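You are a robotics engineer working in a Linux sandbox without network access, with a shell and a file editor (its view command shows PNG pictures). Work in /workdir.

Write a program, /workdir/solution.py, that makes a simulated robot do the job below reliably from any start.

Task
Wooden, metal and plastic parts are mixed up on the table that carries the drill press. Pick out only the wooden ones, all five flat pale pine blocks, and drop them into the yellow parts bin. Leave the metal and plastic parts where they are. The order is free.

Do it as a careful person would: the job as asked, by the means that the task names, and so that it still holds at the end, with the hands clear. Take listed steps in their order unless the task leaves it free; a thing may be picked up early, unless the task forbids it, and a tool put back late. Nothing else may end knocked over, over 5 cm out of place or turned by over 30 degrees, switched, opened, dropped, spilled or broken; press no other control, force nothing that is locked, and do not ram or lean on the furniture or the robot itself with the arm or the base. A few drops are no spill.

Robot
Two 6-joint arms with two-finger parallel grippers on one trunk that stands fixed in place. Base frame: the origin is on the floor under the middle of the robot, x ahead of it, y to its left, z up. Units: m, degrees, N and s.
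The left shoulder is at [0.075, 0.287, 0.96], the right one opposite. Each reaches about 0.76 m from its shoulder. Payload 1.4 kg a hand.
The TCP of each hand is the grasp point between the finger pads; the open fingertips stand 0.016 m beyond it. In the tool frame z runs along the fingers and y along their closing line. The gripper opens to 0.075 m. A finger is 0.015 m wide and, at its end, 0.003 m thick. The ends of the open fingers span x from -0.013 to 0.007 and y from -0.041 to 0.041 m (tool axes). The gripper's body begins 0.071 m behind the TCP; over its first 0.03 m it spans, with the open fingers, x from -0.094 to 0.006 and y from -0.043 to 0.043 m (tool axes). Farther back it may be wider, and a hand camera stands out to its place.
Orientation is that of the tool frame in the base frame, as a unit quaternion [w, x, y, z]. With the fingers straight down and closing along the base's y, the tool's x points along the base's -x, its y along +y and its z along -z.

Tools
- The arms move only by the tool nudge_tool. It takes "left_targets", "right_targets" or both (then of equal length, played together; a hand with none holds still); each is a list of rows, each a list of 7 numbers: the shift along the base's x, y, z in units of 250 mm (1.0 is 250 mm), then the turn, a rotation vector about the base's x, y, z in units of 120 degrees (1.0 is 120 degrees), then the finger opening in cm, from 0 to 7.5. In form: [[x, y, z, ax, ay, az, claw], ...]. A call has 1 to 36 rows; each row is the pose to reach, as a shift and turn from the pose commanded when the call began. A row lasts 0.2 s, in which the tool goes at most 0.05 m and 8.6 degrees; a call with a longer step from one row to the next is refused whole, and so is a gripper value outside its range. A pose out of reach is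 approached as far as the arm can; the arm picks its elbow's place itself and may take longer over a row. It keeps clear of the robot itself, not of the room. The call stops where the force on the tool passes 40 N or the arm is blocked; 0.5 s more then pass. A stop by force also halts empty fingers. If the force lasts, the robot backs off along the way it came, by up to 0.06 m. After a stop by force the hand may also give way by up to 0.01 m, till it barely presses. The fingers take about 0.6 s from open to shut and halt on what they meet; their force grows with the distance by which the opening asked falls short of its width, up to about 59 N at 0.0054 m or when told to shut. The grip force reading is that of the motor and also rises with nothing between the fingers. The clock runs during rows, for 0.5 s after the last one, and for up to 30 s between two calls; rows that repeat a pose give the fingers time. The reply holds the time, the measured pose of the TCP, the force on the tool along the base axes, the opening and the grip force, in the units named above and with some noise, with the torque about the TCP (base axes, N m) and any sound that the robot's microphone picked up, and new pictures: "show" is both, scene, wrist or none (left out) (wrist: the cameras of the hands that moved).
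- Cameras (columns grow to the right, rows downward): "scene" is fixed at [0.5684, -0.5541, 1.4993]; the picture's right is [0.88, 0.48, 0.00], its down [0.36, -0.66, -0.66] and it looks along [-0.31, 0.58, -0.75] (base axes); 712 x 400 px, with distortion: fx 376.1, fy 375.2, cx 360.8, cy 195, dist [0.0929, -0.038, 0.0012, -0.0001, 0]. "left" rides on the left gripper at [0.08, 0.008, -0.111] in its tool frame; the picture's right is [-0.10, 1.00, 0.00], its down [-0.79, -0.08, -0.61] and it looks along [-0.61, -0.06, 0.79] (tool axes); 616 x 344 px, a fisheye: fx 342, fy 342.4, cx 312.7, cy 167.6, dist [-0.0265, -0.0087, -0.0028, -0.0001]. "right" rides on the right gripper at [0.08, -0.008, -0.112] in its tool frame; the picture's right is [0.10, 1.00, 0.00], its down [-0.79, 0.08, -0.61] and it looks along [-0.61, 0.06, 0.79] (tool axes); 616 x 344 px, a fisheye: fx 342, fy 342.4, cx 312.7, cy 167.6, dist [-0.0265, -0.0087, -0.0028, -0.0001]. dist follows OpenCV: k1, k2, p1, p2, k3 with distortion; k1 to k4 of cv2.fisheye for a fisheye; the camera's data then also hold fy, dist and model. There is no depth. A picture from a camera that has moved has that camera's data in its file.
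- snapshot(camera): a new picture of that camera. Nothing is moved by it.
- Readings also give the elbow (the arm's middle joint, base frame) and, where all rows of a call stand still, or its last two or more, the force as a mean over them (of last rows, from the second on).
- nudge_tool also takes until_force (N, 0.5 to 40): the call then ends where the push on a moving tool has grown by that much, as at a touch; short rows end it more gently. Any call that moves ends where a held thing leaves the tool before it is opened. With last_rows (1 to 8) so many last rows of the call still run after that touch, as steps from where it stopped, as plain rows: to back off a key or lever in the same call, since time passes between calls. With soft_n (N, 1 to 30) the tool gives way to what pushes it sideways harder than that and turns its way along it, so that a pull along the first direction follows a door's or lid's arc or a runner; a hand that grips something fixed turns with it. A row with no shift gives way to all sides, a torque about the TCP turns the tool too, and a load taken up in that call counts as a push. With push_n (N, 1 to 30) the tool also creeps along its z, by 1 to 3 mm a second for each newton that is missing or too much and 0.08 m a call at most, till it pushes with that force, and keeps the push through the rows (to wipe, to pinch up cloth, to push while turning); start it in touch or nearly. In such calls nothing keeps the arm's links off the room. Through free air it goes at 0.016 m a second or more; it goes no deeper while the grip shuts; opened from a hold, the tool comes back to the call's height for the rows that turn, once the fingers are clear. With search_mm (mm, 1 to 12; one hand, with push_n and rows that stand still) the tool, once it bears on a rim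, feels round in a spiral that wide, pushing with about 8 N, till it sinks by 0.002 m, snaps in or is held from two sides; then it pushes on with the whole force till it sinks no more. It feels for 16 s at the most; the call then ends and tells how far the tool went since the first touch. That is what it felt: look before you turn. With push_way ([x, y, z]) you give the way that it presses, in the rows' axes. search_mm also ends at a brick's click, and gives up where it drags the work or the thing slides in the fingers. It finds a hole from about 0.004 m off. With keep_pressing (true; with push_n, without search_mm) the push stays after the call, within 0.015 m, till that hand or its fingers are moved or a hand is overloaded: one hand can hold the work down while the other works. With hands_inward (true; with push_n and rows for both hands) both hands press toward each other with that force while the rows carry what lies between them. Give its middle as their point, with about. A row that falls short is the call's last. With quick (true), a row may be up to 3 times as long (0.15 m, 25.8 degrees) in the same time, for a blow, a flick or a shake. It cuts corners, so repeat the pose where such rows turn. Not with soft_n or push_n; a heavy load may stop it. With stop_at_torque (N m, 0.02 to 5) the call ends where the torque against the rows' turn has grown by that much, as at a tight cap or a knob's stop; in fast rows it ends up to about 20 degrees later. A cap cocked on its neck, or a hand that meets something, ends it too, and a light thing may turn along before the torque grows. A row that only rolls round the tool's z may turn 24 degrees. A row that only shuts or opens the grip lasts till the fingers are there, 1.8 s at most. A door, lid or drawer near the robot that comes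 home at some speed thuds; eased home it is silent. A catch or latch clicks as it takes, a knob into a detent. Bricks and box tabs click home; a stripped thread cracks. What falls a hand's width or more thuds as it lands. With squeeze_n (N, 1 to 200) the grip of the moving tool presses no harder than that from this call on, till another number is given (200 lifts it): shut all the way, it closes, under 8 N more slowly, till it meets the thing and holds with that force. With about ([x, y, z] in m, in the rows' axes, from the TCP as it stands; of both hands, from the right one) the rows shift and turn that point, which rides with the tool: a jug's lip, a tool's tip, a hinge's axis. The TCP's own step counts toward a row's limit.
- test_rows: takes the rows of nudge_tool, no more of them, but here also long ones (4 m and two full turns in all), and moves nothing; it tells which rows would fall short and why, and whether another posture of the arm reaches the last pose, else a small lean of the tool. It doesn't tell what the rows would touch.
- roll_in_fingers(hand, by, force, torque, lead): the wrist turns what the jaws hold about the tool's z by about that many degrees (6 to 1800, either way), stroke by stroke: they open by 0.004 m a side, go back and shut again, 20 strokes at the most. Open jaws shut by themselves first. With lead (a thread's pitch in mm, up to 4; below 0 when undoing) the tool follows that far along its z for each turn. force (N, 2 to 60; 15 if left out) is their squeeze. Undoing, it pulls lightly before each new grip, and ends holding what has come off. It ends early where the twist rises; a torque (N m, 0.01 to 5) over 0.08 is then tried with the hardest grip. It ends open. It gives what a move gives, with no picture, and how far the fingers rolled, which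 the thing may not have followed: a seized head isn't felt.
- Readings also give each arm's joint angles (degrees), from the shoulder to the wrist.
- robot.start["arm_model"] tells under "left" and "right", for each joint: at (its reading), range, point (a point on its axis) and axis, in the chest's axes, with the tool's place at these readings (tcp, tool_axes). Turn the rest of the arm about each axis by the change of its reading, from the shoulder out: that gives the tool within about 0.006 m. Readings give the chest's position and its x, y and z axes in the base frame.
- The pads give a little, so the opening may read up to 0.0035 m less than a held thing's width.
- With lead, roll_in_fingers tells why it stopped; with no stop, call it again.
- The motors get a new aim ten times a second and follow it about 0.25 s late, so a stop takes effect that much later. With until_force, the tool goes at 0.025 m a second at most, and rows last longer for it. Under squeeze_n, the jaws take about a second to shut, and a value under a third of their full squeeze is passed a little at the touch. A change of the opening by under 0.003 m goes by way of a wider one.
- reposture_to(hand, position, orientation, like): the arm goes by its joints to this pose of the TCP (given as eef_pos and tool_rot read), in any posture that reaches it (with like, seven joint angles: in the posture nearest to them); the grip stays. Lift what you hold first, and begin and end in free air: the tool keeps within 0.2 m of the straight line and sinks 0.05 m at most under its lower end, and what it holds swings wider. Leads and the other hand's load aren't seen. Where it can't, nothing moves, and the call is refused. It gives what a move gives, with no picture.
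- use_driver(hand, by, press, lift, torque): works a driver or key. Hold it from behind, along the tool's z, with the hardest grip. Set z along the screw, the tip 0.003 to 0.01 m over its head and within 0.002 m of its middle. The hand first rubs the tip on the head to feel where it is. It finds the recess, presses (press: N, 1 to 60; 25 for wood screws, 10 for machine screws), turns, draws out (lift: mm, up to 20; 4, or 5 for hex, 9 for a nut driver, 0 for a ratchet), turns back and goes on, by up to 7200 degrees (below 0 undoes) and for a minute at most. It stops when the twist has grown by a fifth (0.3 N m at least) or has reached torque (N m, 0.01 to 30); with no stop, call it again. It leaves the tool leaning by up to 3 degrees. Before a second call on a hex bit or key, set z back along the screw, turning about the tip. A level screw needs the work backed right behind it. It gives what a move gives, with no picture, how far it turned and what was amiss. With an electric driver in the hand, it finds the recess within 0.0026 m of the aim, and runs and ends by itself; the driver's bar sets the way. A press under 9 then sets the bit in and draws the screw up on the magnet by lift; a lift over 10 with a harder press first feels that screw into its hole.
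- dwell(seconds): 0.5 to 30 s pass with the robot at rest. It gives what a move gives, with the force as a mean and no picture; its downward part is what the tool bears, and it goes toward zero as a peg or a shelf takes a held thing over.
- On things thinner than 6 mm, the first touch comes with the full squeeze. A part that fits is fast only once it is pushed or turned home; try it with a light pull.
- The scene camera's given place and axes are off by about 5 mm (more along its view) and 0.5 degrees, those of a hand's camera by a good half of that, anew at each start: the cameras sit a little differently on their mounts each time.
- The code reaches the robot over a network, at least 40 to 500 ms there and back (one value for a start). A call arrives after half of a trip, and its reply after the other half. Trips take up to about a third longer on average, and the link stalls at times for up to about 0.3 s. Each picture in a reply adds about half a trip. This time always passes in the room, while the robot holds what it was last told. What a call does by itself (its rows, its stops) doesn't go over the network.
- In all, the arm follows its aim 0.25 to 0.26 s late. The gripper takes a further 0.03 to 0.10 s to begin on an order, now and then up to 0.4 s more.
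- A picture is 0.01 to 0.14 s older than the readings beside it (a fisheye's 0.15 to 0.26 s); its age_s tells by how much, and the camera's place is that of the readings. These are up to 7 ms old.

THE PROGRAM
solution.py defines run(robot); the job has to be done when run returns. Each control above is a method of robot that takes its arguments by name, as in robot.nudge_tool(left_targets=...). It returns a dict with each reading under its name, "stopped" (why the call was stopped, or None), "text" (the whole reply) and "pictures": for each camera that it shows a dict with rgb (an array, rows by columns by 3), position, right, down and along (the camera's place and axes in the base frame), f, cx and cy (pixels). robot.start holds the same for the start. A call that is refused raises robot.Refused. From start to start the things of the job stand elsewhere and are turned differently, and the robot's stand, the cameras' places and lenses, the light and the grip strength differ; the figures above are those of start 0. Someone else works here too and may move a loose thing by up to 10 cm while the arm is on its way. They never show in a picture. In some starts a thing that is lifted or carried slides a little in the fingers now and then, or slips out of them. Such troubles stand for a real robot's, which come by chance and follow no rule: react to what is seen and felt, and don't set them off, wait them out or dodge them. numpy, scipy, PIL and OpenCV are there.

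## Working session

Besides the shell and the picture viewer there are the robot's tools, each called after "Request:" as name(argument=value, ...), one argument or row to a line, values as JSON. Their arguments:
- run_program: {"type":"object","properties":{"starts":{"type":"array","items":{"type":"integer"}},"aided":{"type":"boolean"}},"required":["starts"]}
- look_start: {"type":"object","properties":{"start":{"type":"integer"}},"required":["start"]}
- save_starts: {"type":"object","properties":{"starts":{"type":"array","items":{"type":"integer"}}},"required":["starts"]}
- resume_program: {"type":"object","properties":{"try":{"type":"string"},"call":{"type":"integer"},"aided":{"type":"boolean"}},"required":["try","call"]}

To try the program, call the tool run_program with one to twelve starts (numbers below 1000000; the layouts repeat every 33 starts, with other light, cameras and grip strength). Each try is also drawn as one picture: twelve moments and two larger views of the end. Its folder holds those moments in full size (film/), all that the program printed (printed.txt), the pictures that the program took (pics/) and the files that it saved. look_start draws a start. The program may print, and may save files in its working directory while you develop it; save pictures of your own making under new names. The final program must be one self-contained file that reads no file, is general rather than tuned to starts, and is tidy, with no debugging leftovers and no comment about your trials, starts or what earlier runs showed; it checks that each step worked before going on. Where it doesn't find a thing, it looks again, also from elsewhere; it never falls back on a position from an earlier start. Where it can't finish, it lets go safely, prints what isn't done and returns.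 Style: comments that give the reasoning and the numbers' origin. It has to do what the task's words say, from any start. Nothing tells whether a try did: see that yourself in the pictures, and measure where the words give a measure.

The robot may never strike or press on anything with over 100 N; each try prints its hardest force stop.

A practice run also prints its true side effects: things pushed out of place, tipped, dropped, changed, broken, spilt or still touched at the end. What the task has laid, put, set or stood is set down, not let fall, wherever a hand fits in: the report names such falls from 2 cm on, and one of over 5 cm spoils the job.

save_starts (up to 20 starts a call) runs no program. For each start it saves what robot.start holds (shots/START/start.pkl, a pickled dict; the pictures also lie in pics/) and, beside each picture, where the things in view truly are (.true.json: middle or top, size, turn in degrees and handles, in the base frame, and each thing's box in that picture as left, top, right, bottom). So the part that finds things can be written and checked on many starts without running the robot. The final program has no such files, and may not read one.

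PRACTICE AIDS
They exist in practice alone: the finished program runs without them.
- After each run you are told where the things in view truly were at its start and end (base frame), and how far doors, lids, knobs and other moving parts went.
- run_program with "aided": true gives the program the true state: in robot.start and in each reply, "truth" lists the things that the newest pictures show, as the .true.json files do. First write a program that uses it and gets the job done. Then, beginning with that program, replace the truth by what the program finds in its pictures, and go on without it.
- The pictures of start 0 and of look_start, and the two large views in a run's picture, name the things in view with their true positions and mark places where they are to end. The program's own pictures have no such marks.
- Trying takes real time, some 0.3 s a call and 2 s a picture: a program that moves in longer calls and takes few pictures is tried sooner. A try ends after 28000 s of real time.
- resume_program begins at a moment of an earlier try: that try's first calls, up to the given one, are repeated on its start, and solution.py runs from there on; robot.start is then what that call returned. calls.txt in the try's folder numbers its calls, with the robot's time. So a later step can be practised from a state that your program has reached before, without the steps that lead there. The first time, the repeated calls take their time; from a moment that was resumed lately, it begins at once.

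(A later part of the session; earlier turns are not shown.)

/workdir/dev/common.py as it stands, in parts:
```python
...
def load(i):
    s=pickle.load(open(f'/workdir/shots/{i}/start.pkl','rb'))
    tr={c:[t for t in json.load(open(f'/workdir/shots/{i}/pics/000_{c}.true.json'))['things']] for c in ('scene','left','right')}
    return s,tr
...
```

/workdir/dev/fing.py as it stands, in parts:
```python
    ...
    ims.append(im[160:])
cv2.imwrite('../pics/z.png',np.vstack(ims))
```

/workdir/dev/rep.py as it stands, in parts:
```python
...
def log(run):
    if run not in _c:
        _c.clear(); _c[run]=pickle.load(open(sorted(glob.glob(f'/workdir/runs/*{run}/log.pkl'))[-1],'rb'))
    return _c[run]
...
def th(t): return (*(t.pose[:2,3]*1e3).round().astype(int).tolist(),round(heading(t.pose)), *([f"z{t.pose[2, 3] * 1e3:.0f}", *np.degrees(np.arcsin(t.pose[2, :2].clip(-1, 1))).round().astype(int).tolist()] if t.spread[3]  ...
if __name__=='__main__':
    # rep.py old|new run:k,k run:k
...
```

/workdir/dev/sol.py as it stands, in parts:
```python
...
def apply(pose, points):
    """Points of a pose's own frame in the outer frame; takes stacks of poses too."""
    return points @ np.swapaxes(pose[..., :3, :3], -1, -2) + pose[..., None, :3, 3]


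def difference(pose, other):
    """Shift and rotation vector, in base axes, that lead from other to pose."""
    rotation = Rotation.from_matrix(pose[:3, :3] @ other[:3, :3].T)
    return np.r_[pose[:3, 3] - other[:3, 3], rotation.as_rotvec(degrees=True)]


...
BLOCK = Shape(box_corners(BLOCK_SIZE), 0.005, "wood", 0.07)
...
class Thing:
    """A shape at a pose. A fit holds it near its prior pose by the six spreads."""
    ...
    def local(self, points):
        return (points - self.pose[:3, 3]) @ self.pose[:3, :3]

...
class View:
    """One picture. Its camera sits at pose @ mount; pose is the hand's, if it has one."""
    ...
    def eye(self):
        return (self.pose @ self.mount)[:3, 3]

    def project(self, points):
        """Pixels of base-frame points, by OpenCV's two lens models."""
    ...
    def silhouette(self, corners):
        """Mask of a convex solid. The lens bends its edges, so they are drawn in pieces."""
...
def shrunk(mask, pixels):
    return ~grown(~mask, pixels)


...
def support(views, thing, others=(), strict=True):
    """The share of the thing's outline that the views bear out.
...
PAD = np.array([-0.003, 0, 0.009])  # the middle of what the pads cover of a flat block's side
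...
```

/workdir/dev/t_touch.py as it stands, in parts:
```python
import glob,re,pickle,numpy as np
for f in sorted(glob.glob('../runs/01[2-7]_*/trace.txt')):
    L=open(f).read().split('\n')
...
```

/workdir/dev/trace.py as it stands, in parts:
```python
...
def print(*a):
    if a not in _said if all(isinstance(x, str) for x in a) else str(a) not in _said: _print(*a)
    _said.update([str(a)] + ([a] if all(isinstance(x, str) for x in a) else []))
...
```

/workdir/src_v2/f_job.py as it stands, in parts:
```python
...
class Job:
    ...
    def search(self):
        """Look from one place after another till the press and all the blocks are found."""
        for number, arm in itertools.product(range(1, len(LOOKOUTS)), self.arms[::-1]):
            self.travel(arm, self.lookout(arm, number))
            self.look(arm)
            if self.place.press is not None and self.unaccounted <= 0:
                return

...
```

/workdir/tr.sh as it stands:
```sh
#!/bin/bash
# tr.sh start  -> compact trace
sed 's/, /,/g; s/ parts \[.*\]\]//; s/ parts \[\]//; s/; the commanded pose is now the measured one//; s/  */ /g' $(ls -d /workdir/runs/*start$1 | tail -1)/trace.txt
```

View /workdir/runs/018_start140/film.png

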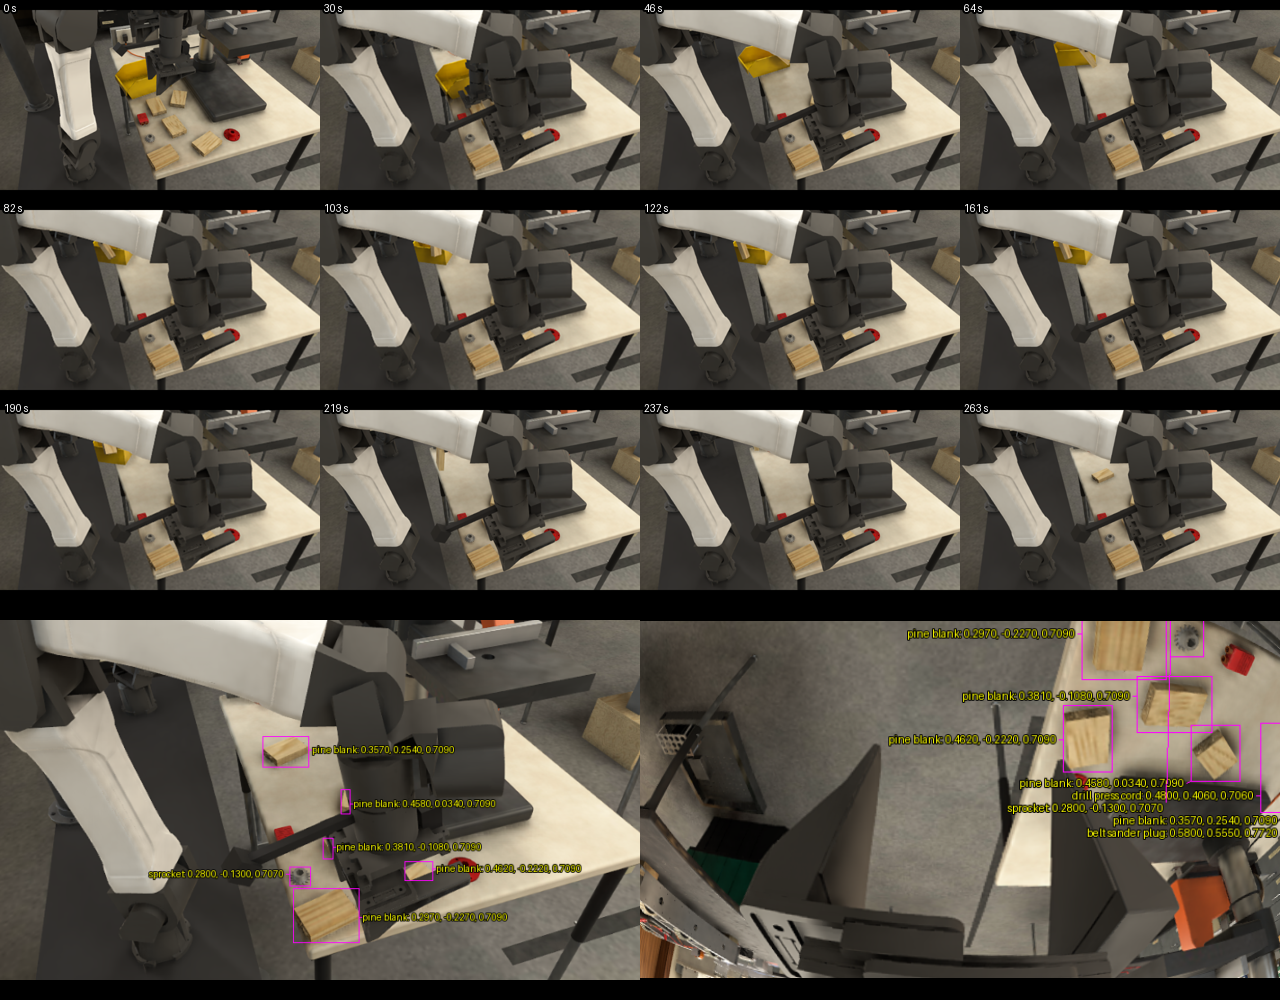

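```bash
cd /workdir/dev; export OPENBLAS_NUM_THREADS=1; cat rep.py; cat > held.py <<'E'
import sys,glob,pickle
from sol import *
def get(run,k):
    d=sorted(glob.glob(f'../runs/*start{run}'))[-1] if '_' not in str(run) else '../runs/'+run
    L=pickle.load(open(d+'/log.pkl','rb'));return L[k]['views'][0]
def draw(v,held=None):
    img=cv2.imdecode(v['lens']['rgb'],1);pic={**v['lens'],'rgb':img}
    V=View(pic,v['tint'],np.eye(4),v['spread'],v['mount'],v['opening']);out=img[...,::-1].copy()
    for h,c in ((v['held'],(0,0,255)),(held,(0,255,0))):
        if h is not None:
            for p in V.project(apply(h,BLOCK.points)): cv2.circle(out,tuple(p.round().astype(int).tolist()),1,c,-1)
    return out
def sheet(ims,n=3):
    ims+= [ims[0]*0]*(-len(ims)%n)
    cv2.imwrite('../pics/z.png',np.vstack([np.hstack(ims[i:i+n]) for i in range(0,len(ims),n)]))
if __name__=='__main__':
    ims=[]
    for a in sys.argv[1:]:
        r,ks=a.split(':')
        for k in ks.split(','):
            o=draw(get(r,int(k)));cv2.putText(o,f'{r}:{k}',(5,20),0,.7,(0,0,255),2);ims.append(o)
    sheet(ims)
E
python held.py 140:3,4,5,6,7,9; cd ..; ./tr.sh 141 | cut -c1-200 | grep -v "^ [0-9]" | sed 's/kept .* marks/marks/'
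```

```text
"""Replay logged looks through the present perception code."""
import pickle,glob,sys,cv2,numpy as np
from sol import *
from draw import sheet
_c={}
def log(run):
    if run not in _c:
        _c.clear(); _c[run]=pickle.load(open(sorted(glob.glob(f'/workdir/runs/*{run}/log.pkl'))[-1],'rb'))
    return _c[run]
def world(state):
    d=pickle.loads(state);w=Workplace()
    for k,x in d.items():
        if k in('blocks','seen'): x=[Thing(BLOCK,p,ON_TABLE) for p in x]
        elif k=='bin' and x is not None: x=Thing(BIN,x,KNOWN_PLACE)
        elif k=='press' and x is not None: x=Thing(PRESS_BASE,x,KNOWN_PLACE)
        elif k=='parts': x=[(p,s) for p,s in x if abs(p[1,3])<.49 and .16<p[0,3]<.85]
        setattr(w,k,x)
    return w
def views(e,prior=True):
    V=[]
    for d in e['views']:
        lens={**d['lens'],'rgb':cv2.imdecode(d['lens']['rgb'],1)}
        v=View(lens,d['tint'],d['prior'],d['spread'],d['mount'],d['opening'])
        if d.get('held') is not None: v.hidden|=grown(v.silhouette(apply(v.pose@d['held'],BLOCK.corners)),12)
        if not prior: v.pose=d['pose']
        V.append(v)
    return V
def draw(v,w,k=1.,label=''):
    im=cv2.resize(v.lens['rgb'][...,::-1].copy(),None,fx=k,fy=k,interpolation=cv2.INTER_CUBIC);T=w.things
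    for t in T:
        pts,n,e,_=v.find_edges(t,T,0.004)
        if not len(pts): continue
        m=v.misses(pts,n,e); ok=np.abs(m)<np.maximum(1.5,.0025*v.pixels_per_metre(pts))
        for p,o in zip(v.project(pts),ok): cv2.circle(im,tuple((((p+.5)*k-.5)*16).astype(int)),18,(0,200,0) if o else (255,0,255),-1,cv2.LINE_AA,4)
    for p,s in w.parts:
        q=v.project(apply(p,box_corners(s*[1,1,0])[[0,2,6,4]]))
        cv2.polylines(im,[(q*k).astype(np.int32)],True,(255,128,0),1,cv2.LINE_AA)
    cv2.putText(im,label,(5,im.shape[0]-8),0,.6,(255,255,255),2)
    return im
def th(t): return (*(t.pose[:2,3]*1e3).round().astype(int).tolist(),round(heading(t.pose)), *([f"z{t.pose[2, 3] * 1e3:.0f}", *np.degrees(np.arcsin(t.pose[2, :2].clip(-1, 1))).round().astype(int).tolist()] if t.spread[3] > 1 or t.shape is BLOCK and t.pose[2,3]>.72 else []))
if __name__=='__main__':
    # rep.py old|new run:k,k run:k
    ims=[]
    for a in sys.argv[2:]:
        run,ks=a.split(':')
        for k in map(int,ks.split(',')):
            e=log(run)[k]
            if sys.argv[1]!='old':
                w=world(e['state']);V=views(e);w.update(V,e.get('tumbled',False) or sys.argv[1]=='all');seen=w.seen;print(run,k,[th(b) for b in seen],'kept',[th(b) for b in w.blocks if b not in seen],[th(b) for b in w.things[len(w.blocks):]])
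            else: w=world(e['after']);V=views(e,False)
            ims+=[draw(v,w,1.,f'{run}:{k}') for v in V]
    sheet(ims,3 if len(ims)>4 else min(2,len(ims)))
 look 0 corr [ 0.1 13.1 4.9 0.9 0.6 -0.5] seen [(517,-231,109),(475,-85,98),(395,-274,91),(393,-72,93),(394,-171,86)] marks [(397,86,-178)]
SURVEY []
 look 1 corr [ 2. -0.5 4.3 0.1 0.1 -0.3] seen [(476,-86,98),(516,-229,110),(393,-73,94)] marks [(398,85,-178),(693,31,90)]
PICK ['left',(393,-73,94)]
 look 2 corr [-8.1 1.8 4.5 0.8 -0.1 0.9] seen [(476,-85,98),(395,-274,90),(394,-172,86),(393,-72,93)] marks [(401,84,-178),(693,31,90)]
 look 3 corr [-1.9 2. -0.7 0.4 -0.2 0.4] seen [(392,-74,93),(475,-84,98),(394,-172,86),(395,-274,90)] marks [(403,84,-178),(693,31,90)]
 look 4 corr [-0.5 0.3 -1.1 0.2 -0.1 -0. ] seen [(475,-84,98),(394,-172,86)] marks [(403,84,-178),(693,31,90)] held [-7.1 -0.3 17.3] -14
STORE ['left']
SETBACK ('stopped in row 13 (left hand): the held thing left the tool',)
FIND_AGAIN []
 look 5 corr [-0.2 -3.1 1.9 -0.4 0. -0.3] seen [(395,-275,90),(394,-173,87),(518,-231,109)] marks [(401,89,-180),(693,31,90)]
 look 6 corr [ 1.8 1.9 1.1 -0.6 -0.4 0.2] seen [(476,-86,98),(517,-231,109)] marks [(399,89,-180),(693,31,90)]
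SURVEY []
 look 7 corr [ 0.3 0.2 0.1 0. 0. -0.2] seen [(477,-87,98),(517,-230,110),(353,-30,-37,'z747',-3,75)] marks [(398,89,-179),(693,31,90)]
SLIDE ['right',(353,-30,-37,'z747',-3,75)]
 look 8 corr [-2.8 1.2 0.5 -0.2 0. -0.1] seen [(395,-175,86),(396,-276,91),(477,-86,97),(517,-231,110),(359,-25,-40,'z744',-4,86)] marks [(398,92,180),(693,31,90)]
 look 9 corr [-1.4 0.3 -1.3 -0.2 -0.1 -0.1] seen [(396,-276,91),(395,-175,86),(477,-86,97),(518,-231,110),(370,-46,-41,'z743',0,89)] marks [(398,91,180),(693,31,90)]
PICK ['left',(370,-46,-41,'z743',0,89)]
 look 10 corr [-1. 1.2 2.6 0.2 -0.1 -0.1] seen [(519,-232,110),(395,-173,86),(477,-86,98),(369,-43,-41,'z743',-2,88)] marks [(398,90,180),(693,31,90)]
 look 11 corr [-1.7 0.3 -0.8 0.2 0.1 -0.2] seen [(478,-86,98),(520,-232,110),(371,-42,-41,'z743',0,88)] marks [(398,90,180),(693,31,90)]
 look 12 corr [ 0.7 1. -0.4 0.1 -0. 0.1] seen [(394,-174,86),(395,-276,90)] marks [(398,89,180),(693,31,90)] held [18.2 0.4 5.9] -11
STORE ['left']
 look 13 corr [-0.1 -2.4 1.6 -0.6 0.1 -0.4] seen [(520,-233,109),(478,-86,98),(396,-173,86)] marks [(397,90,-180),(693,31,90)] held [18.5 0. 8.3] -11
 look 14 corr [ 0.5 1.2 -0.7 -0.1 -0.1 0.3] seen [(477,-87,98),(519,-233,109),(395,-173,86)] marks [(399,90,-180),(693,31,90)]
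PICK ['right',(477,-87,98)]
 look 15 corr [-7.5 0.2 -2.4 -0.2 -0. 0.2] seen [(479,-87,98),(397,-173,86)] marks [(399,90,180),(693,31,90)]
 look 16 corr [-0.8 -1.3 -2.1 0. -0.1 0.1] seen [(478,-87,98),(397,-173,86)] marks [(400,90,-180),(693,31,90)]
 look 17 corr [-0.1 0.1 -0.3 0. -0. -0. ] seen [(397,-173,86)] marks [(400,90,-180),(693,31,90)] held [-3.2 -0.1 4.9] 6
HAND_OVER ['right']
 look 18 corr [-1.8 -1.4 -2.9 -0.3 -0.6 -0.8] seen [(406,-61,-1),(521,-232,109),(398,-174,86),(398,-276,90)] marks [(400,91,180),(693,31,90)]
PICK ['left',(406,-61,-1)]
 look 19 corr [ 1.9 0.4 0.7 0.4 -0.1 -0.1] seen [(404,-61,0),(398,-276,91),(397,-174,86),(522,-233,109)] marks [(401,91,180),(693,31,90)]
 look 20 corr [-1. -0.1 0. 0.3 -0. -0.1] seen [(404,-61,0),(397,-173,86),(398,-276,91),(522,-232,110)] marks [(401,90,180),(693,31,90)]
 look 21 corr [-0.2 0.6 -1.1 0.1 0.1 0.1] seen [(397,-174,86),(521,-233,110),(398,-276,91)] marks [(402,90,180),(693,31,90)] held [-1.6 0. 11. ] -12
STORE ['left']
 look 22 corr [-0.6 -1.2 0.6 -0.7 -0.2 0.2] seen [(521,-233,110),(396,-173,86),(398,-276,91)] marks [(404,91,180),(693,31,90)] held [-1.3 0. 13.6] -12
 look 23 corr [ 0.9 -0.2 0.8 0.1 -0.2 -0.3] seen [(522,-233,110),(397,-173,86),(399,-276,91)] marks [(400,91,180),(693,31,90)]
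PICK ['left',(397,-173,86)]
 look 24 corr [ 0.2 -0.7 -0.4 0.3 -0.1 0.2] seen [(521,-232,110),(399,-276,91),(398,-174,86)] marks [(400,91,180),(693,31,90)]
 look 25 corr [ 1.1 1.7 -1.9 0.6 0.1 0.1] seen [(521,-233,109),(397,-175,86)] marks [(400,91,180),(693,31,90)]
 look 26 corr [0. 0. 0. 0. 0. 0.] seen [] marks [(400,91,180),(693,31,90)] held [-4.3 0.2 11.4] -34
STORE ['left']
 look 27 corr [-1.4 -0.2 5.2 0.1 0.1 -0.5] seen [(522,-232,110)] marks [(399,91,180),(693,31,90)] held [-3.6 0.1 11.8] -36
 SCENE bin (421,88,180) sure True
 look 28 corr [ 0. 0.2 0. -0.1 0.1 0.3] seen [(520,-234,110)] marks [(423,89,180),(693,31,90)]
PICK ['right',(399,-276,91)]
 look 29 corr [-3.5 -3.5 3.2 -0.2 -0.6 -0.1] seen [(399,-275,91),(521,-233,109)] marks [(423,89,180),(693,31,90)]
 look 30 corr [-3.2 0.6 1. 0. -0.1 0.1] seen [(400,-275,90),(523,-233,109)] marks [(423,89,180),(693,31,90)]
 look 31 corr [ 0. -0.5 0.1 -0. -0. -0.1] seen [(523,-232,110)] marks [(423,89,180),(693,31,90)] held [-1.6 -0. 11.2] -12
HAND_OVER ['right']
 look 32 corr [-0.9 1.4 0. -0.6 -0.1 0.1] seen [(426,-120,141),(525,-231,110)] marks [(426,87,179),(693,31,90)]
PICK ['left',(426,-120,141)]
 look 33 corr [ 3.8 0.1 -0.2 0.4 -0.2 0.1] seen [(525,-233,110),(424,-121,141)] marks [(426,89,-180),(693,31,90)]
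 look 34 corr [-1.1 0.6 -1.1 0.3 -0. -0. ] seen [(525,-232,110),(425,-121,141)] marks [(426,88,180),(693,31,90)]
 look 35 corr [-0.3 0.4 -0.4 -0. 0. 0. ] seen [] marks [(426,87,180),(693,31,90)] held [-2. 0. 12.8] -23
STORE ['left']
 look 36 corr [-1.5 -0.5 1.9 -0.6 -0.2 0.4] seen [(524,-232,110)] marks [(429,87,180),(693,31,90)] held [-1.7 0.1 12.4] -23
 look 37 corr [ 1. -0.5 0.1 0. -0.3 -0.2] seen [(525,-232,110)] marks [(425,88,-180),(693,31,90)]
PICK ['right',(525,-232,110)]
 look 38 corr [ 1.3 -3.5 -4.6 -0.3 -0.1 0.1] seen [(525,-230,110)] marks [(425,88,-180),(693,31,90)]
 look 39 corr [-1.4 0. -1.3 -0.1 -0. 0. ] seen [(527,-230,110)] marks [(425,88,-180),(693,31,90)]
 look 40 corr [0. 0. 0. 0. 0. 0.] seen [] marks [(425,88,-180),(693,31,90)] held [-5.7 0.1 7.6] 11
HAND_OVER ['right']
 look 41 corr [ 0.6 0.6 -0.5 -0.3 -0.1 0.3] seen [(427,-120,141)] marks [(427,88,-180),(693,31,90)]
PICK ['left',(427,-120,141)]
 look 42 corr [ 3.4 0.1 -0.1 0.4 -0.3 -0.1] seen [(426,-122,140)] marks [(426,90,-180),(693,31,90)]
 look 43 corr [-0.6 1.1 -1.1 0. 0. 0.1] seen [(426,-121,140)] marks [(427,87,180),(693,31,90)]
 look 44 corr [-0.4 0.4 -0.5 -0.1 0. 0.1] seen [] marks [(428,87,180),(693,31,90)] held [ 0.6 -0. 10.8] -24
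STORE ['left']
 look 45 corr [ 0.8 -0.5 4.4 0. 0.1 -0. ] seen [] marks [(427,87,180),(693,31,90)] held [ 0.9 -0. 10.5] -24
 SCENE bin (452,77,179) sure True
 look 46 corr [-1. -0.2 -0.7 -0.1 0.2 -0. ] seen [] marks [(454,78,179),(693,31,90)]
SURVEY []
 look 47 corr [ 2.3 -0.4 3.7 1. -0.2 -0.4] seen [] marks [(453,78,179),(693,31,90)]
 look 48 corr [ 2.2 -2.4 4.3 -0.6 -0.7 0.2] seen [] marks [(452,79,178),(693,31,90)]
 look 49 corr [-0.7 2.2 2.7 0.7 -0.1 0.3] seen [] marks [(452,78,179),(693,31,90)]
 look 50 corr [ 3.9 0.2 1.3 0.1 -0.9 -0.1] seen [] marks [(449,77,180),(693,31,90)]
 look 51 corr [-0.6 0.9 0.4 0.3 0. 0.4] seen [] marks [(450,77,179),(693,31,90)]
 look 52 corr [-3. 0.6 5.4 -1. -0.1 -0.2] seen [] marks [(452,77,179),(693,31,90)]
 look 53 corr [ 5.9 5. -0.2 0.9 -0.4 0.2] seen [] marks [(448,74,179),(693,31,90)]
 look 54 corr [-1.6 -1.4 1.4 0.1 0.1 -0.1] seen [] marks [(449,75,179),(693,31,90)]
 look 55 corr [-1. -1.9 1.8 0.8 -0.2 -0.2] seen [] marks [(450,76,-180),(693,31,90)]
 look 56 corr [-3.3 0.3 7. -0.8 -0.2 -0. ] seen [] marks [(452,76,179),(693,31,90)]
WITHDRAW []
```

View /workdir/pics/z.png

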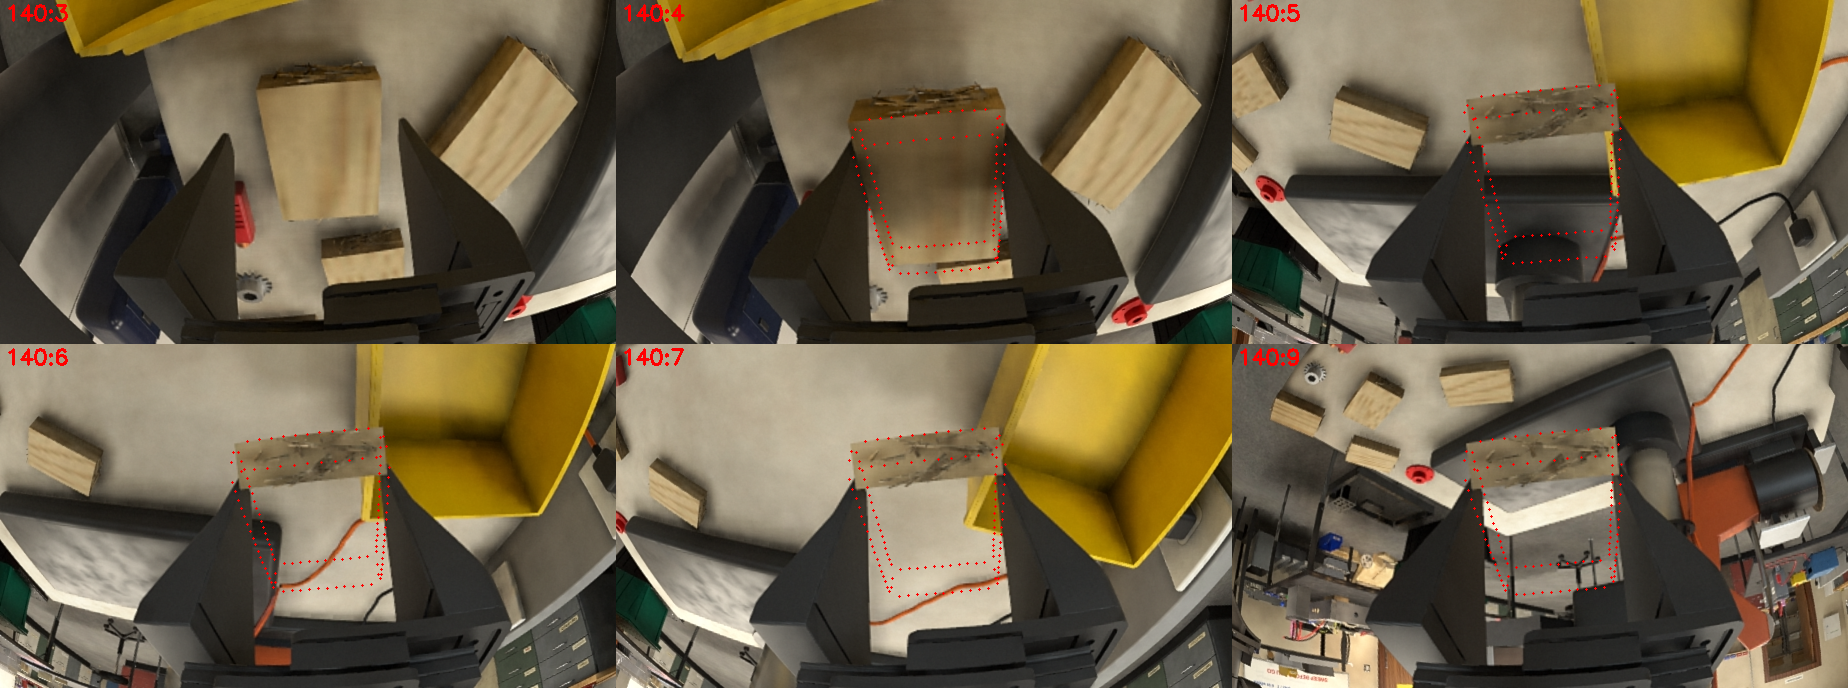

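```bash
cd /workdir; ./tr.sh 141 | cut -c1-200 | sed 's/seen .* marks/marks/' | awk '/^STORE/{p=1} /^(PICK|FIND|SURVEY)/{p=0} p'; cd dev; export OPENBLAS_NUM_THREADS=1; python held.py 141:13,14,22,23,27,28,37,45,46
```

```text
STORE ['left']
SETBACK ('stopped in row 13 (left hand): the held thing left the tool',)
 36.0 l n22 at [407,55,846,-43,3,-11] lag [-25,-31,-9] F [-2.6,2.1,-1.2] w 0.0 stopped in row 13 (left hand): the held thing left the tool {'stopped in row 13 (left hand)': 'the held thing left the to
 37.2 l n 2 at [407,55,846,-43,3,-11] lag [0,0,0] F [-2.9,1.8,-1.0] w 0.0099 
 38.6 l n 2 at [407,55,846,-43,3,-11] lag [0,0,0] F [-1.4,1.9,-0.6] w 0.0748 
STORE ['left']
 117.4 l n17 at [438,87,867,0,0,-17] lag [-2,-1,-7] F [3.5,-2.7,-0.7] w 0.018 
 look 13 corr [-0.1 -2.4 1.6 -0.6 0.1 -0.4] marks [(397,90,-180),(693,31,90)] held [18.5 0. 8.3] -11
 119.1 l n 1 at [441,90,872,0,0,-17] lag [-4,-1,-10] F [-0.5,0.1,-2.9] w 0.018 
 119.9 l n 1 at [445,90,877,0,0,-18] lag [-3,-1,-9] F [-0.4,-0.2,-2.7] w 0.018 
 120.9 l n 2 at [451,88,874,0,-1,-20] lag [0,-4,6] F [-0.3,-0.7,1.7] w 0.018 
 122.1 l n 3 at [452,93,841,0,0,-18] lag [0,-1,5] F [-1.4,0.3,1.9] w 0.018 
 123.3 l n 2 at [456,90,823,0,0,-18] lag [1,-2,4] F [-0.8,-0.8,0.5] w 0.018 
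 124.4 l n 2 at [459,90,806,1,0,-18] lag [1,-2,5] F [0.0,-0.7,0.8] w 0.018 
 125.4 l n 2 at [458,92,784,0,1,-17] lag [-3,0,0] F [-2.9,0.7,0.5] w 0.018 
 126.4 l n 2 at [467,90,774,0,0,-19] lag [-1,-1,4] F [-2.9,1.7,0.1] w 0.018 
 128.0 l n 2 at [467,89,774,0,0,-19] lag [-1,-2,4] F [0.9,0.2,0.0] w 0.0282 
 130.0 l n 7 at [444,93,871,0,0,-17] lag [-1,2,-5] F [-0.9,0.7,-2.2] w 0.0282 
 131.2 l n 2 at [444,92,871,0,0,-17] lag [0,2,-5] F [1.5,-0.3,-1.0] w 0.0748 
 look 14 corr [ 0.5 1.2 -0.7 -0.1 -0.1 0.3] marks [(399,90,-180),(693,31,90)]
STORE ['left']
 199.2 l n12 at [370,88,854,0,1,0] lag [1,-2,-3] F [2.5,-2.7,-0.9] w 0.059 
 look 22 corr [-0.6 -1.2 0.6 -0.7 -0.2 0.2] marks [(404,91,180),(693,31,90)] held [-1.3 0. 13.6] -12
 201.0 l n 1 at [370,91,854,0,0,-3] lag [1,-1,-4] F [3.7,-3.0,-1.0] w 0.059 
 201.8 l n 1 at [371,93,854,0,0,-5] lag [1,0,-4] F [5.0,-1.7,-1.0] w 0.059 
 202.8 l n 2 at [367,92,839,0,0,-6] lag [1,0,1] F [2.3,-0.2,0.2] w 0.059 
 203.8 l n 2 at [364,92,818,0,0,-6] lag [0,0,4] F [-1.9,2.7,1.1] w 0.059 
 204.8 l n 2 at [365,90,799,0,0,-6] lag [2,-2,6] F [0.9,-0.4,2.7] w 0.059 
 205.8 l n 2 at [362,89,790,0,0,-7] lag [6,-4,20] F [-1.9,1.7,9.5] w 0.059 
 207.0 l n 3 at [360,88,755,0,0,-7] lag [10,-7,17] F [0.4,0.7,8.8] w 0.0592 
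 208.7 l n 2 at [360,89,756,0,0,-6] lag [10,-6,18] F [-1.6,1.0,1.0] w 0.0691 
 210.7 l n 7 at [368,90,850,0,0,-5] lag [-2,-1,-5] F [-0.4,0.2,-2.3] w 0.0691 
 211.9 l n 2 at [368,90,851,0,0,-5] lag [-2,-1,-5] F [5.4,-3.1,-1.3] w 0.075 
 look 23 corr [ 0.9 -0.2 0.8 0.1 -0.2 -0.3] marks [(400,91,180),(693,31,90)]
STORE ['left']
 239.6 l n21 at [427,90,839,0,1,-35] lag [-3,-1,-6] F [3.2,-3.3,-1.4] w 0.0592 
 look 27 corr [-1.4 -0.2 5.2 0.1 0.1 -0.5] marks [(399,91,180),(693,31,90)] held [-3.6 0.1 11.8] -36
 241.2 l n 1 at [429,90,845,-1,0,-36] lag [-3,-1,-6] F [1.6,-1.5,-1.9] w 0.0592 
 242.2 l n 2 at [435,90,838,0,-1,-37] lag [0,-1,4] F [-0.6,-0.3,1.7] w 0.0592 
 243.3 l n 2 at [434,90,807,0,0,-36] lag [-1,-1,2] F [-3.8,1.4,2.6] w 0.0592 
 244.3 l n 2 at [438,90,793,0,0,-36] lag [0,-1,2] F [-1.3,-0.4,1.5] w 0.0592 
 245.3 l n 2 at [446,86,792,-1,-1,-38] lag [6,-6,19] F [-5.0,2.0,9.5] w 0.0592 
 246.5 l n 3 at [472,76,788,0,-3,-43] lag [35,-20,50] F [-5.1,2.0,15.8] w 0.0592 
 247.7 l n 2 at [442,92,744,0,1,-36] lag [5,-4,6] F [-0.1,-0.5,1.4] w 0.0691 
 249.7 l n 7 at [430,91,840,-1,0,-36] lag [1,1,-5] F [0.6,0.4,-1.0] w 0.0691 
 250.9 l n 2 at [429,91,839,-1,0,-36] lag [-1,1,-5] F [0.5,1.1,-1.2] w 0.075 
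 SCENE bin (421,88,180) sure True
 look 28 corr [ 0. 0.2 0. -0.1 0.1 0.3] marks [(423,89,180),(693,31,90)]
STORE ['left']
 316.2 l n15 at [390,86,848,-1,0,-18] lag [0,-1,-5] F [1.9,-1.5,-2.2] w 0.0592 
 look 36 corr [-1.5 -0.5 1.9 -0.6 -0.2 0.4] marks [(429,87,180),(693,31,90)] held [-1.7 0.1 12.4] -23
 317.9 l n 1 at [389,88,852,0,0,-18] lag [-3,0,-5] F [1.9,-0.9,-0.2] w 0.0592 
 318.9 l n 2 at [391,86,845,0,-1,-19] lag [1,-2,5] F [0.7,0.7,1.1] w 0.0592 
 319.9 l n 2 at [387,89,817,0,0,-18] lag [3,-1,5] F [-3.9,3.2,2.3] w 0.0592 
 320.9 l n 2 at [391,85,812,0,0,-20] lag [12,-4,17] F [0.5,-1.1,6.7] w 0.0592 
 322.1 l n 3 at [388,83,792,0,-1,-20] lag [21,-9,26] F [-2.3,1.1,10.8] w 0.059 
 323.3 l n 2 at [373,91,770,0,1,-17] lag [5,-1,4] F [-0.7,1.4,1.1] w 0.0691 
 325.1 l n 6 at [391,87,846,0,0,-17] lag [-2,0,-7] F [-1.8,-0.7,-1.8] w 0.0691 
 326.1 l n 2 at [392,87,848,0,0,-17] lag [-1,0,-4] F [3.5,-1.9,-1.2] w 0.075 
 look 37 corr [ 1. -0.5 0.1 0. -0.3 -0.2] marks [(425,88,-180),(693,31,90)]
STORE ['left']
 392.6 l n15 at [459,86,846,-1,1,-29] lag [-3,-1,-5] F [-2.4,1.7,-0.4] w 0.0592 
 look 45 corr [ 0.8 -0.5 4.4 0. 0.1 -0. ] marks [(427,87,180),(693,31,90)] held [ 0.9 -0. 10.5] -24
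 395.5 l n 2 at [466,83,843,-1,0,-30] lag [0,-4,4] F [2.0,-1.2,0.8] w 0.0592 
 396.5 l n 2 at [468,88,817,0,0,-30] lag [0,-2,5] F [-1.4,0.4,0.8] w 0.0592 
 397.5 l n 2 at [470,86,815,0,0,-30] lag [-1,-2,20] F [-6.0,3.0,8.4] w 0.0592 
 398.7 l n 3 at [499,76,809,0,-2,-35] lag [22,-13,46] F [-5.7,3.5,14.7] w 0.0592 
 399.9 l n 2 at [481,87,765,0,0,-30] lag [4,-2,2] F [0.9,-0.8,0.1] w 0.0691 
 401.7 l n 6 at [459,89,842,-1,1,-29] lag [-2,2,-9] F [1.2,0.5,-1.9] w 0.0691 
 402.9 l n 2 at [459,89,843,0,0,-29] lag [-2,2,-8] F [0.8,-0.5,-2.3] w 0.075 
 SCENE bin (452,77,179) sure True
 look 46 corr [-1. -0.2 -0.7 -0.1 0.2 -0. ] marks [(454,78,179),(693,31,90)]
```

View /workdir/pics/z.png

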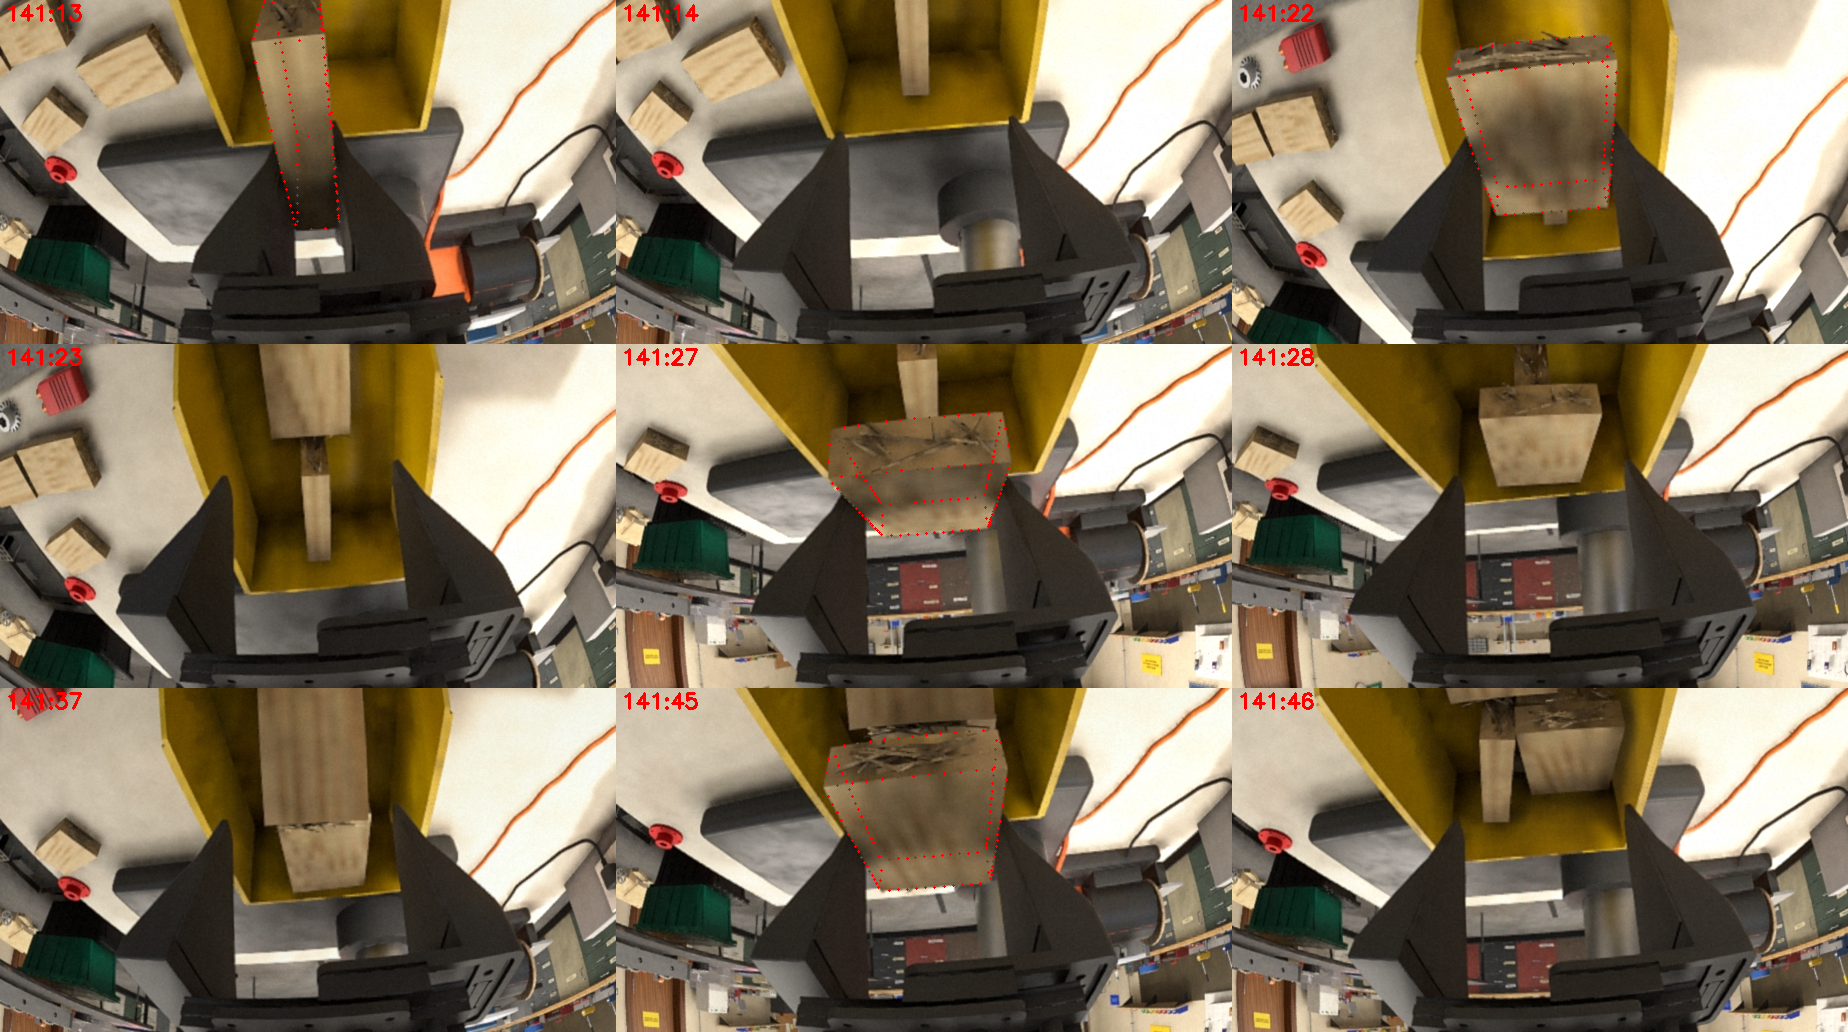

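```bash
cd /workdir/dev; export OPENBLAS_NUM_THREADS=1; cat > t_heldstat.py <<'E'
import glob,pickle,re
from sol import *
np.set_printoptions(precision=1,suppress=True,linewidth=200)
H=[]
for f in sorted(glob.glob('../runs/01[0-8]_*/log.pkl')):
    L=pickle.load(open(f,'rb'));prev=None
    for k,e in enumerate(L):
        v=e['views'][0]
        if v.get('held') is not None:
            H.append((f[8:-8],k,v,prev));prev=v['held']
        else: prev=None
pickle.dump(H,open('held.pkl','wb'));print(len(H))
offs=[]
for run,k,v,prev in H:
    V=View({**v['lens'],'rgb':cv2.imdecode(v['lens']['rgb'],1)},v['tint'],np.eye(4),v['spread'],v['mount'],v['opening'])
    m=shrunk(V.silhouette(apply(v['held'],BLOCK.corners)),2)&~V.hidden;s=(V.cues['wood'][m]>0.08).mean()
    off=Thing(BLOCK,v['held'],None).local(PAD)[0]*1e3
    d=difference(v['held'],prev)*[1e3,1e3,1e3,1,1,1] if prev is not None else np.zeros(6)
    if prev is None: offs.append(off)
    if (s<.85 or abs(d[[0,2,4]]).max()>5) and not ('140' in run and k>6): print(run,k,f'{s:.2f} off {off:.0f}',d[[0,2,4]],f"sup {support([V],Thing(BLOCK,v['held'],None)):.2f}")
print(np.histogram(offs,np.arange(-35,36,10)))
E
python t_heldstat.py; cat > t_lag.py <<'E'
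import glob,re,numpy as np
A=[]
for f in sorted(glob.glob('../runs/01[2-8]_*/trace.txt')):
    on=False;prev=None
    for m in open(f):
        if m[:1].isalpha(): on=m[:4];prev=None
        g=re.search(r'n\s*(\d+) at \[(.*?)\] lag \[(.*?)\] F \[(.*?)\] w (\S+)',m)
        if g and on in('STOR','PICK','HAND'):
            p,l,F=eval(g[2]),eval(g[3]),eval(g[4])
            if prev and int(g[1])<=3 and abs(float(g[5])-prev[2])<.002 and (p[2]-l[2])-(prev[0][2]-prev[1][2])<-3: A.append((l[2],on,f[8:21],p[2],p[2]-prev[0][2],l[2]-prev[1][2],F[2]))
            prev=p,l,float(g[5])
print(len(A),np.unique([a[0] for a in A],return_counts=True))
for a in A:
    if a[0]>=12: print(a)
E
python t_lag.py
```

```text
599
012_start109 7 1.00 off 21 [1.9 3.6 8. ] sup 0.37
012_start109 24 1.00 off -1 [3.3 5.8 7.2] sup 0.55
012_start109 33 1.00 off -1 [1.7 2.2 5.8] sup 0.37
012_start114 19 1.00 off -23 [2.7 2.  6.3] sup 0.60
012_start114 37 1.00 off 2 [ 6.7 11.5  0. ] sup 0.37
013_start16 81 1.00 off 2 [ 7.4 -3.3 -6. ] sup 0.33
014_start106 33 0.99 off 2 [5.8 3.  0.7] sup 0.15
015_start1 4 0.64 off 23 [0. 0. 0.] sup 0.00
015_start9 9 1.00 off -2 [ 6.4 -1.2 -7.4] sup 0.53
015_start9 48 0.98 off 0 [ 3.3 -4.  -8.3] sup 0.35
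016_start107 5 1.00 off 23 [-0.8  0.7 -5.3] sup 0.30
016_start108 6 1.00 off -8 [ 7.6 -3.1 -0.9] sup 0.42
016_start108 21 1.00 off -4 [3.2 3.7 8.5] sup 0.35
016_start108 30 1.00 off -2 [1.6 3.1 6.5] sup 0.35
016_start112 10 1.00 off -3 [ 2.7  6.2 13.8] sup 0.57
016_start134 5 1.00 off 1 [ 7.  -2.8 -5.7] sup 0.43
016_start135 12 0.99 off -1 [ 2.5 -2.  -5.7] sup 0.52
016_start135 19 1.00 off 1 [ 7.7 -2.9 -4.9] sup 0.35
018_start136 58 0.99 off -2 [-0.5 -2.3 -5.6] sup 0.17
018_start137 12 1.00 off 1 [1.4 8.5 1.5] sup 0.57
018_start138 5 0.98 off 22 [ 9.3 -0.6 -0.3] sup 0.05
018_start138 18 0.94 off -2 [-1.5 -4.4 -7. ] sup 0.23
018_start139 17 0.98 off -5 [7.9 5.1 9.7] sup 0.18
018_start140 5 0.32 off 21 [10.   1.7 -1.6] sup 0.13
018_start140 6 0.37 off 20 [0.8 4.  9.3] sup 0.08
018_start142 22 1.00 off 1 [ 2.4  5.8 11.2] sup 0.53
018_start142 47 0.96 off -1 [-0.4 -4.1 -7. ] sup 0.38
018_start143 5 1.00 off 21 [ 8.6  0.4 -6. ] sup 0.37
018_start143 15 1.00 off 0 [4.5 6.2 8.5] sup 0.32
(array([  1,  15,   1, 264,   4,  27,   8]), array([-35, -25, -15,  -5,   5,  15,  25,  35]))
3165 (array([-7, -5, -4, -3, -2, -1,  0,  1,  2,  3,  4,  5,  6,  7,  8,  9, 10,
       11, 12, 13, 14, 15, 17, 19, 20, 23, 25, 26, 46, 50]), array([  1,   1,   4,   4,  13,  35,  71, 137, 348, 538, 614, 499, 355,
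       248, 152,  87,  26,  10,   2,   2,   4,   3,   2,   2,   2,   1,
         1,   1,   1,   1]))
(13, 'STOR', '013_start15/t', 757, -6, 10, 8.4)
(13, 'PICK', '013_start16/t', 749, -2, 7, 3.2)
(23, 'STOR', '013_start6/tr', 786, -5, 17, 9.6)
(15, 'STOR', '014_start101/', 757, -1, 13, 4.9)
(15, 'STOR', '014_start101/', 778, -8, 10, 5.7)
(12, 'STOR', '015_start16/t', 771, -9, 8, 3.4)
(25, 'STOR', '015_start6/tr', 771, -11, 16, 13.8)
(19, 'STOR', '015_start6/tr', 796, -3, 16, 12.0)
(14, 'HAND', '016_start108/', 728, 0, 10, 3.9)
(15, 'STOR', '016_start108/', 780, -6, 11, 7.6)
(14, 'STOR', '016_start113/', 740, -3, 12, 4.2)
(14, 'STOR', '016_start132/', 762, -7, 10, 5.8)
(14, 'HAND', '018_start140/', 761, -8, 3, 4.3)
(12, 'HAND', '018_start140/', 725, -3, 3, 10.1)
(20, 'STOR', '018_start141/', 790, -9, 14, 9.5)
(17, 'STOR', '018_start141/', 755, -35, -3, 8.8)
(19, 'STOR', '018_start141/', 792, -1, 17, 9.5)
(50, 'STOR', '018_start141/', 788, -4, 31, 15.8)
(17, 'STOR', '018_start141/', 812, -5, 12, 6.7)
(26, 'STOR', '018_start141/', 792, -20, 9, 10.8)
(20, 'STOR', '018_start141/', 815, -2, 15, 8.4)
(46, 'STOR', '018_start141/', 809, -6, 26, 14.7)
```

```bash
cd /workdir; for f in runs/0{09,10,11,12,13,14,15,16,18}_*/trace.txt; do if grep -q "held thing left\|slipped" $f; then echo "== $f"; sed 's/, /,/g; s/ parts \[.*\]\]//; s/  */ /g; s/seen .* marks/marks/' $f | grep -B4 -A1 "^SETBACK.*\(held thing left\|slipped\)" | cut -c1-150; fi; done 2>/dev/null
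```

```text
== runs/015_start6/trace.txt
 202.1 r n 2 at [471,-245,739,22,0,-37] lag [2,-1,3] F [-2.1,-0.7,2.5] w 0.075 
 203.2 r n 2 at [468,-246,731,22,0,-36] lag [1,0,4] F [-1.9,-0.3,2.0] w 0.075 
 204.3 r n 2 at [465,-247,722,22,0,-35] lag [-1,0,2] F [-2.4,-0.4,2.7] w 0.075 
 206.1 r n 2 at [466,-247,722,23,0,-36] lag [-1,0,2] F [-3.4,-0.5,2.3] w 0.0591 
SETBACK ('stopped in row 4 (right hand): the held thing left the tool; the commanded pose is now the measured one',)
 208.4 r n 4 at [466,-247,755,22,0,-35] lag [-2,0,-5] F [0.1,-1.0,0.0] w 0.0 stopped in row 4 (right hand): the held thing left the tool; the commande
== runs/016_start112/trace.txt
 184.8 r n 2 at [397,-223,717,-90,0,-12] lag [2,2,3] F [-0.4,-0.6,2.5] w 0.0592 
 186.2 r n 4 at [391,-224,747,-90,-1,-12] lag [-5,-1,-5] F [0.3,0.0,-1.9] w 0.0592 
 look 23 corr [0. 0. 0. 0. 0. 0.] marks [(435,174,-20),(697,74,91)] held [-3.1 -0.1 9.9] -11
HAND_OVER ['right']
SETBACK ('stopped in row 7 (right hand): the held thing left the tool; the commanded pose is now the measured one',)
 189.1 r n10 at [419,-143,752,-68,0,-11] lag [-8,-27,0] F [-1.3,-0.7,-1.1] w 0.0 stopped in row 7 (right hand): the held thing left the tool; the comm
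== runs/018_start139/trace.txt
 232.7 l n 2 at [367,-102,719,-40,0,-12] lag [1,-3,5] F [-0.1,0.7,1.1] w 0.0591 
 234.4 l n 4 at [363,-98,746,-40,0,-11] lag [-3,3,-11] F [-0.1,0.1,-2.3] w 0.0591 
 look 25 corr [ 0.2 0.5 -0.8 0.1 0. -0. ] marks [(390,105,-143),(649,21,89)] held [-2.9 -0. 7.9] -12
STORE ['left']
SETBACK ('stopped in row 9 (left hand): the held thing left the tool; the commanded pose is now the measured one',)
 238.9 l n18 at [368,-45,831,-6,0,-11] lag [6,-129,-9] F [-4.2,3.1,-0.8] w 0.0 stopped in row 9 (left hand): the held thing left the tool; the command
== runs/018_start141/trace.txt
 30.5 l n 4 at [384,-64,760,-87,6,-11] lag [-2,5,-12] F [1.2,-2.1,-2.0] w 0.0598 
 look 4 corr [-0.5 0.3 -1.1 0.2 -0.1 -0. ] marks [(403,84,-178),(693,31,90)] held [-7.1 -0.3 17.3] -14
 32.3 l n 2 at [381,-60,782,-87,6,-10] lag [-2,4,-13] F [1.0,-1.5,-3.5] w 0.0598 
STORE ['left']
SETBACK ('stopped in row 13 (left hand): the held thing left the tool; the commanded pose is now the measured one',)
 36.0 l n22 at [407,55,846,-43,3,-11] lag [-25,-31,-9] F [-2.6,2.1,-1.2] w 0.0 stopped in row 13 (left hand): the held thing left the tool; the comman
== runs/018_start144/trace.txt
 70.7 r n 2 at [509,-45,733,123,-7,0] lag [-1,3,5] F [-2.3,-2.2,1.2] w 0.0749 
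 71.9 r n 2 at [511,-44,729,123,-8,0] lag [1,4,8] F [-3.2,-1.1,1.3] w 0.0749 
 73.0 r n 2 at [509,-46,718,124,-7,0] lag [0,4,6] F [-9.8,-6.1,3.1] w 0.0749 
 74.7 r n 2 at [511,-45,718,124,-7,0] lag [2,4,6] F [-3.3,-1.6,1.5] w 0.0605 
SETBACK ('stopped in row 4 (right hand): the held thing left the tool; the commanded pose is now the measured one',)
 76.8 r n 4 at [504,-49,749,123,-6,0] lag [-3,-1,-6] F [0.5,-0.6,-0.2] w 0.0 stopped in row 4 (right hand): the held thing left the tool; the commande
== runs/018_start146/trace.txt
 225.8 l n 2 at [425,-45,710,-1,0,-12] lag [-1,-1,6] F [-4.0,2.5,2.6] w 0.0591 
 227.3 l n 4 at [423,-43,738,-1,1,-11] lag [-3,2,-9] F [4.5,-3.3,-2.5] w 0.0591 
 look 25 corr [-0.3 0.3 -0.5 0.1 0.1 0.1] marks [(436,180,0),(699,70,90)] held [-4.4 0.1 9.3] -12
STORE ['left']
SETBACK ('stopped in row 8 (left hand): the held thing left the tool; the commanded pose is now the measured one',)
 231.1 l n16 at [389,73,820,-2,1,-12] lag [-71,-109,-10] F [1.2,0.3,-0.1] w 0.0 stopped in row 8 (left hand): the held thing left the tool; the comman
```

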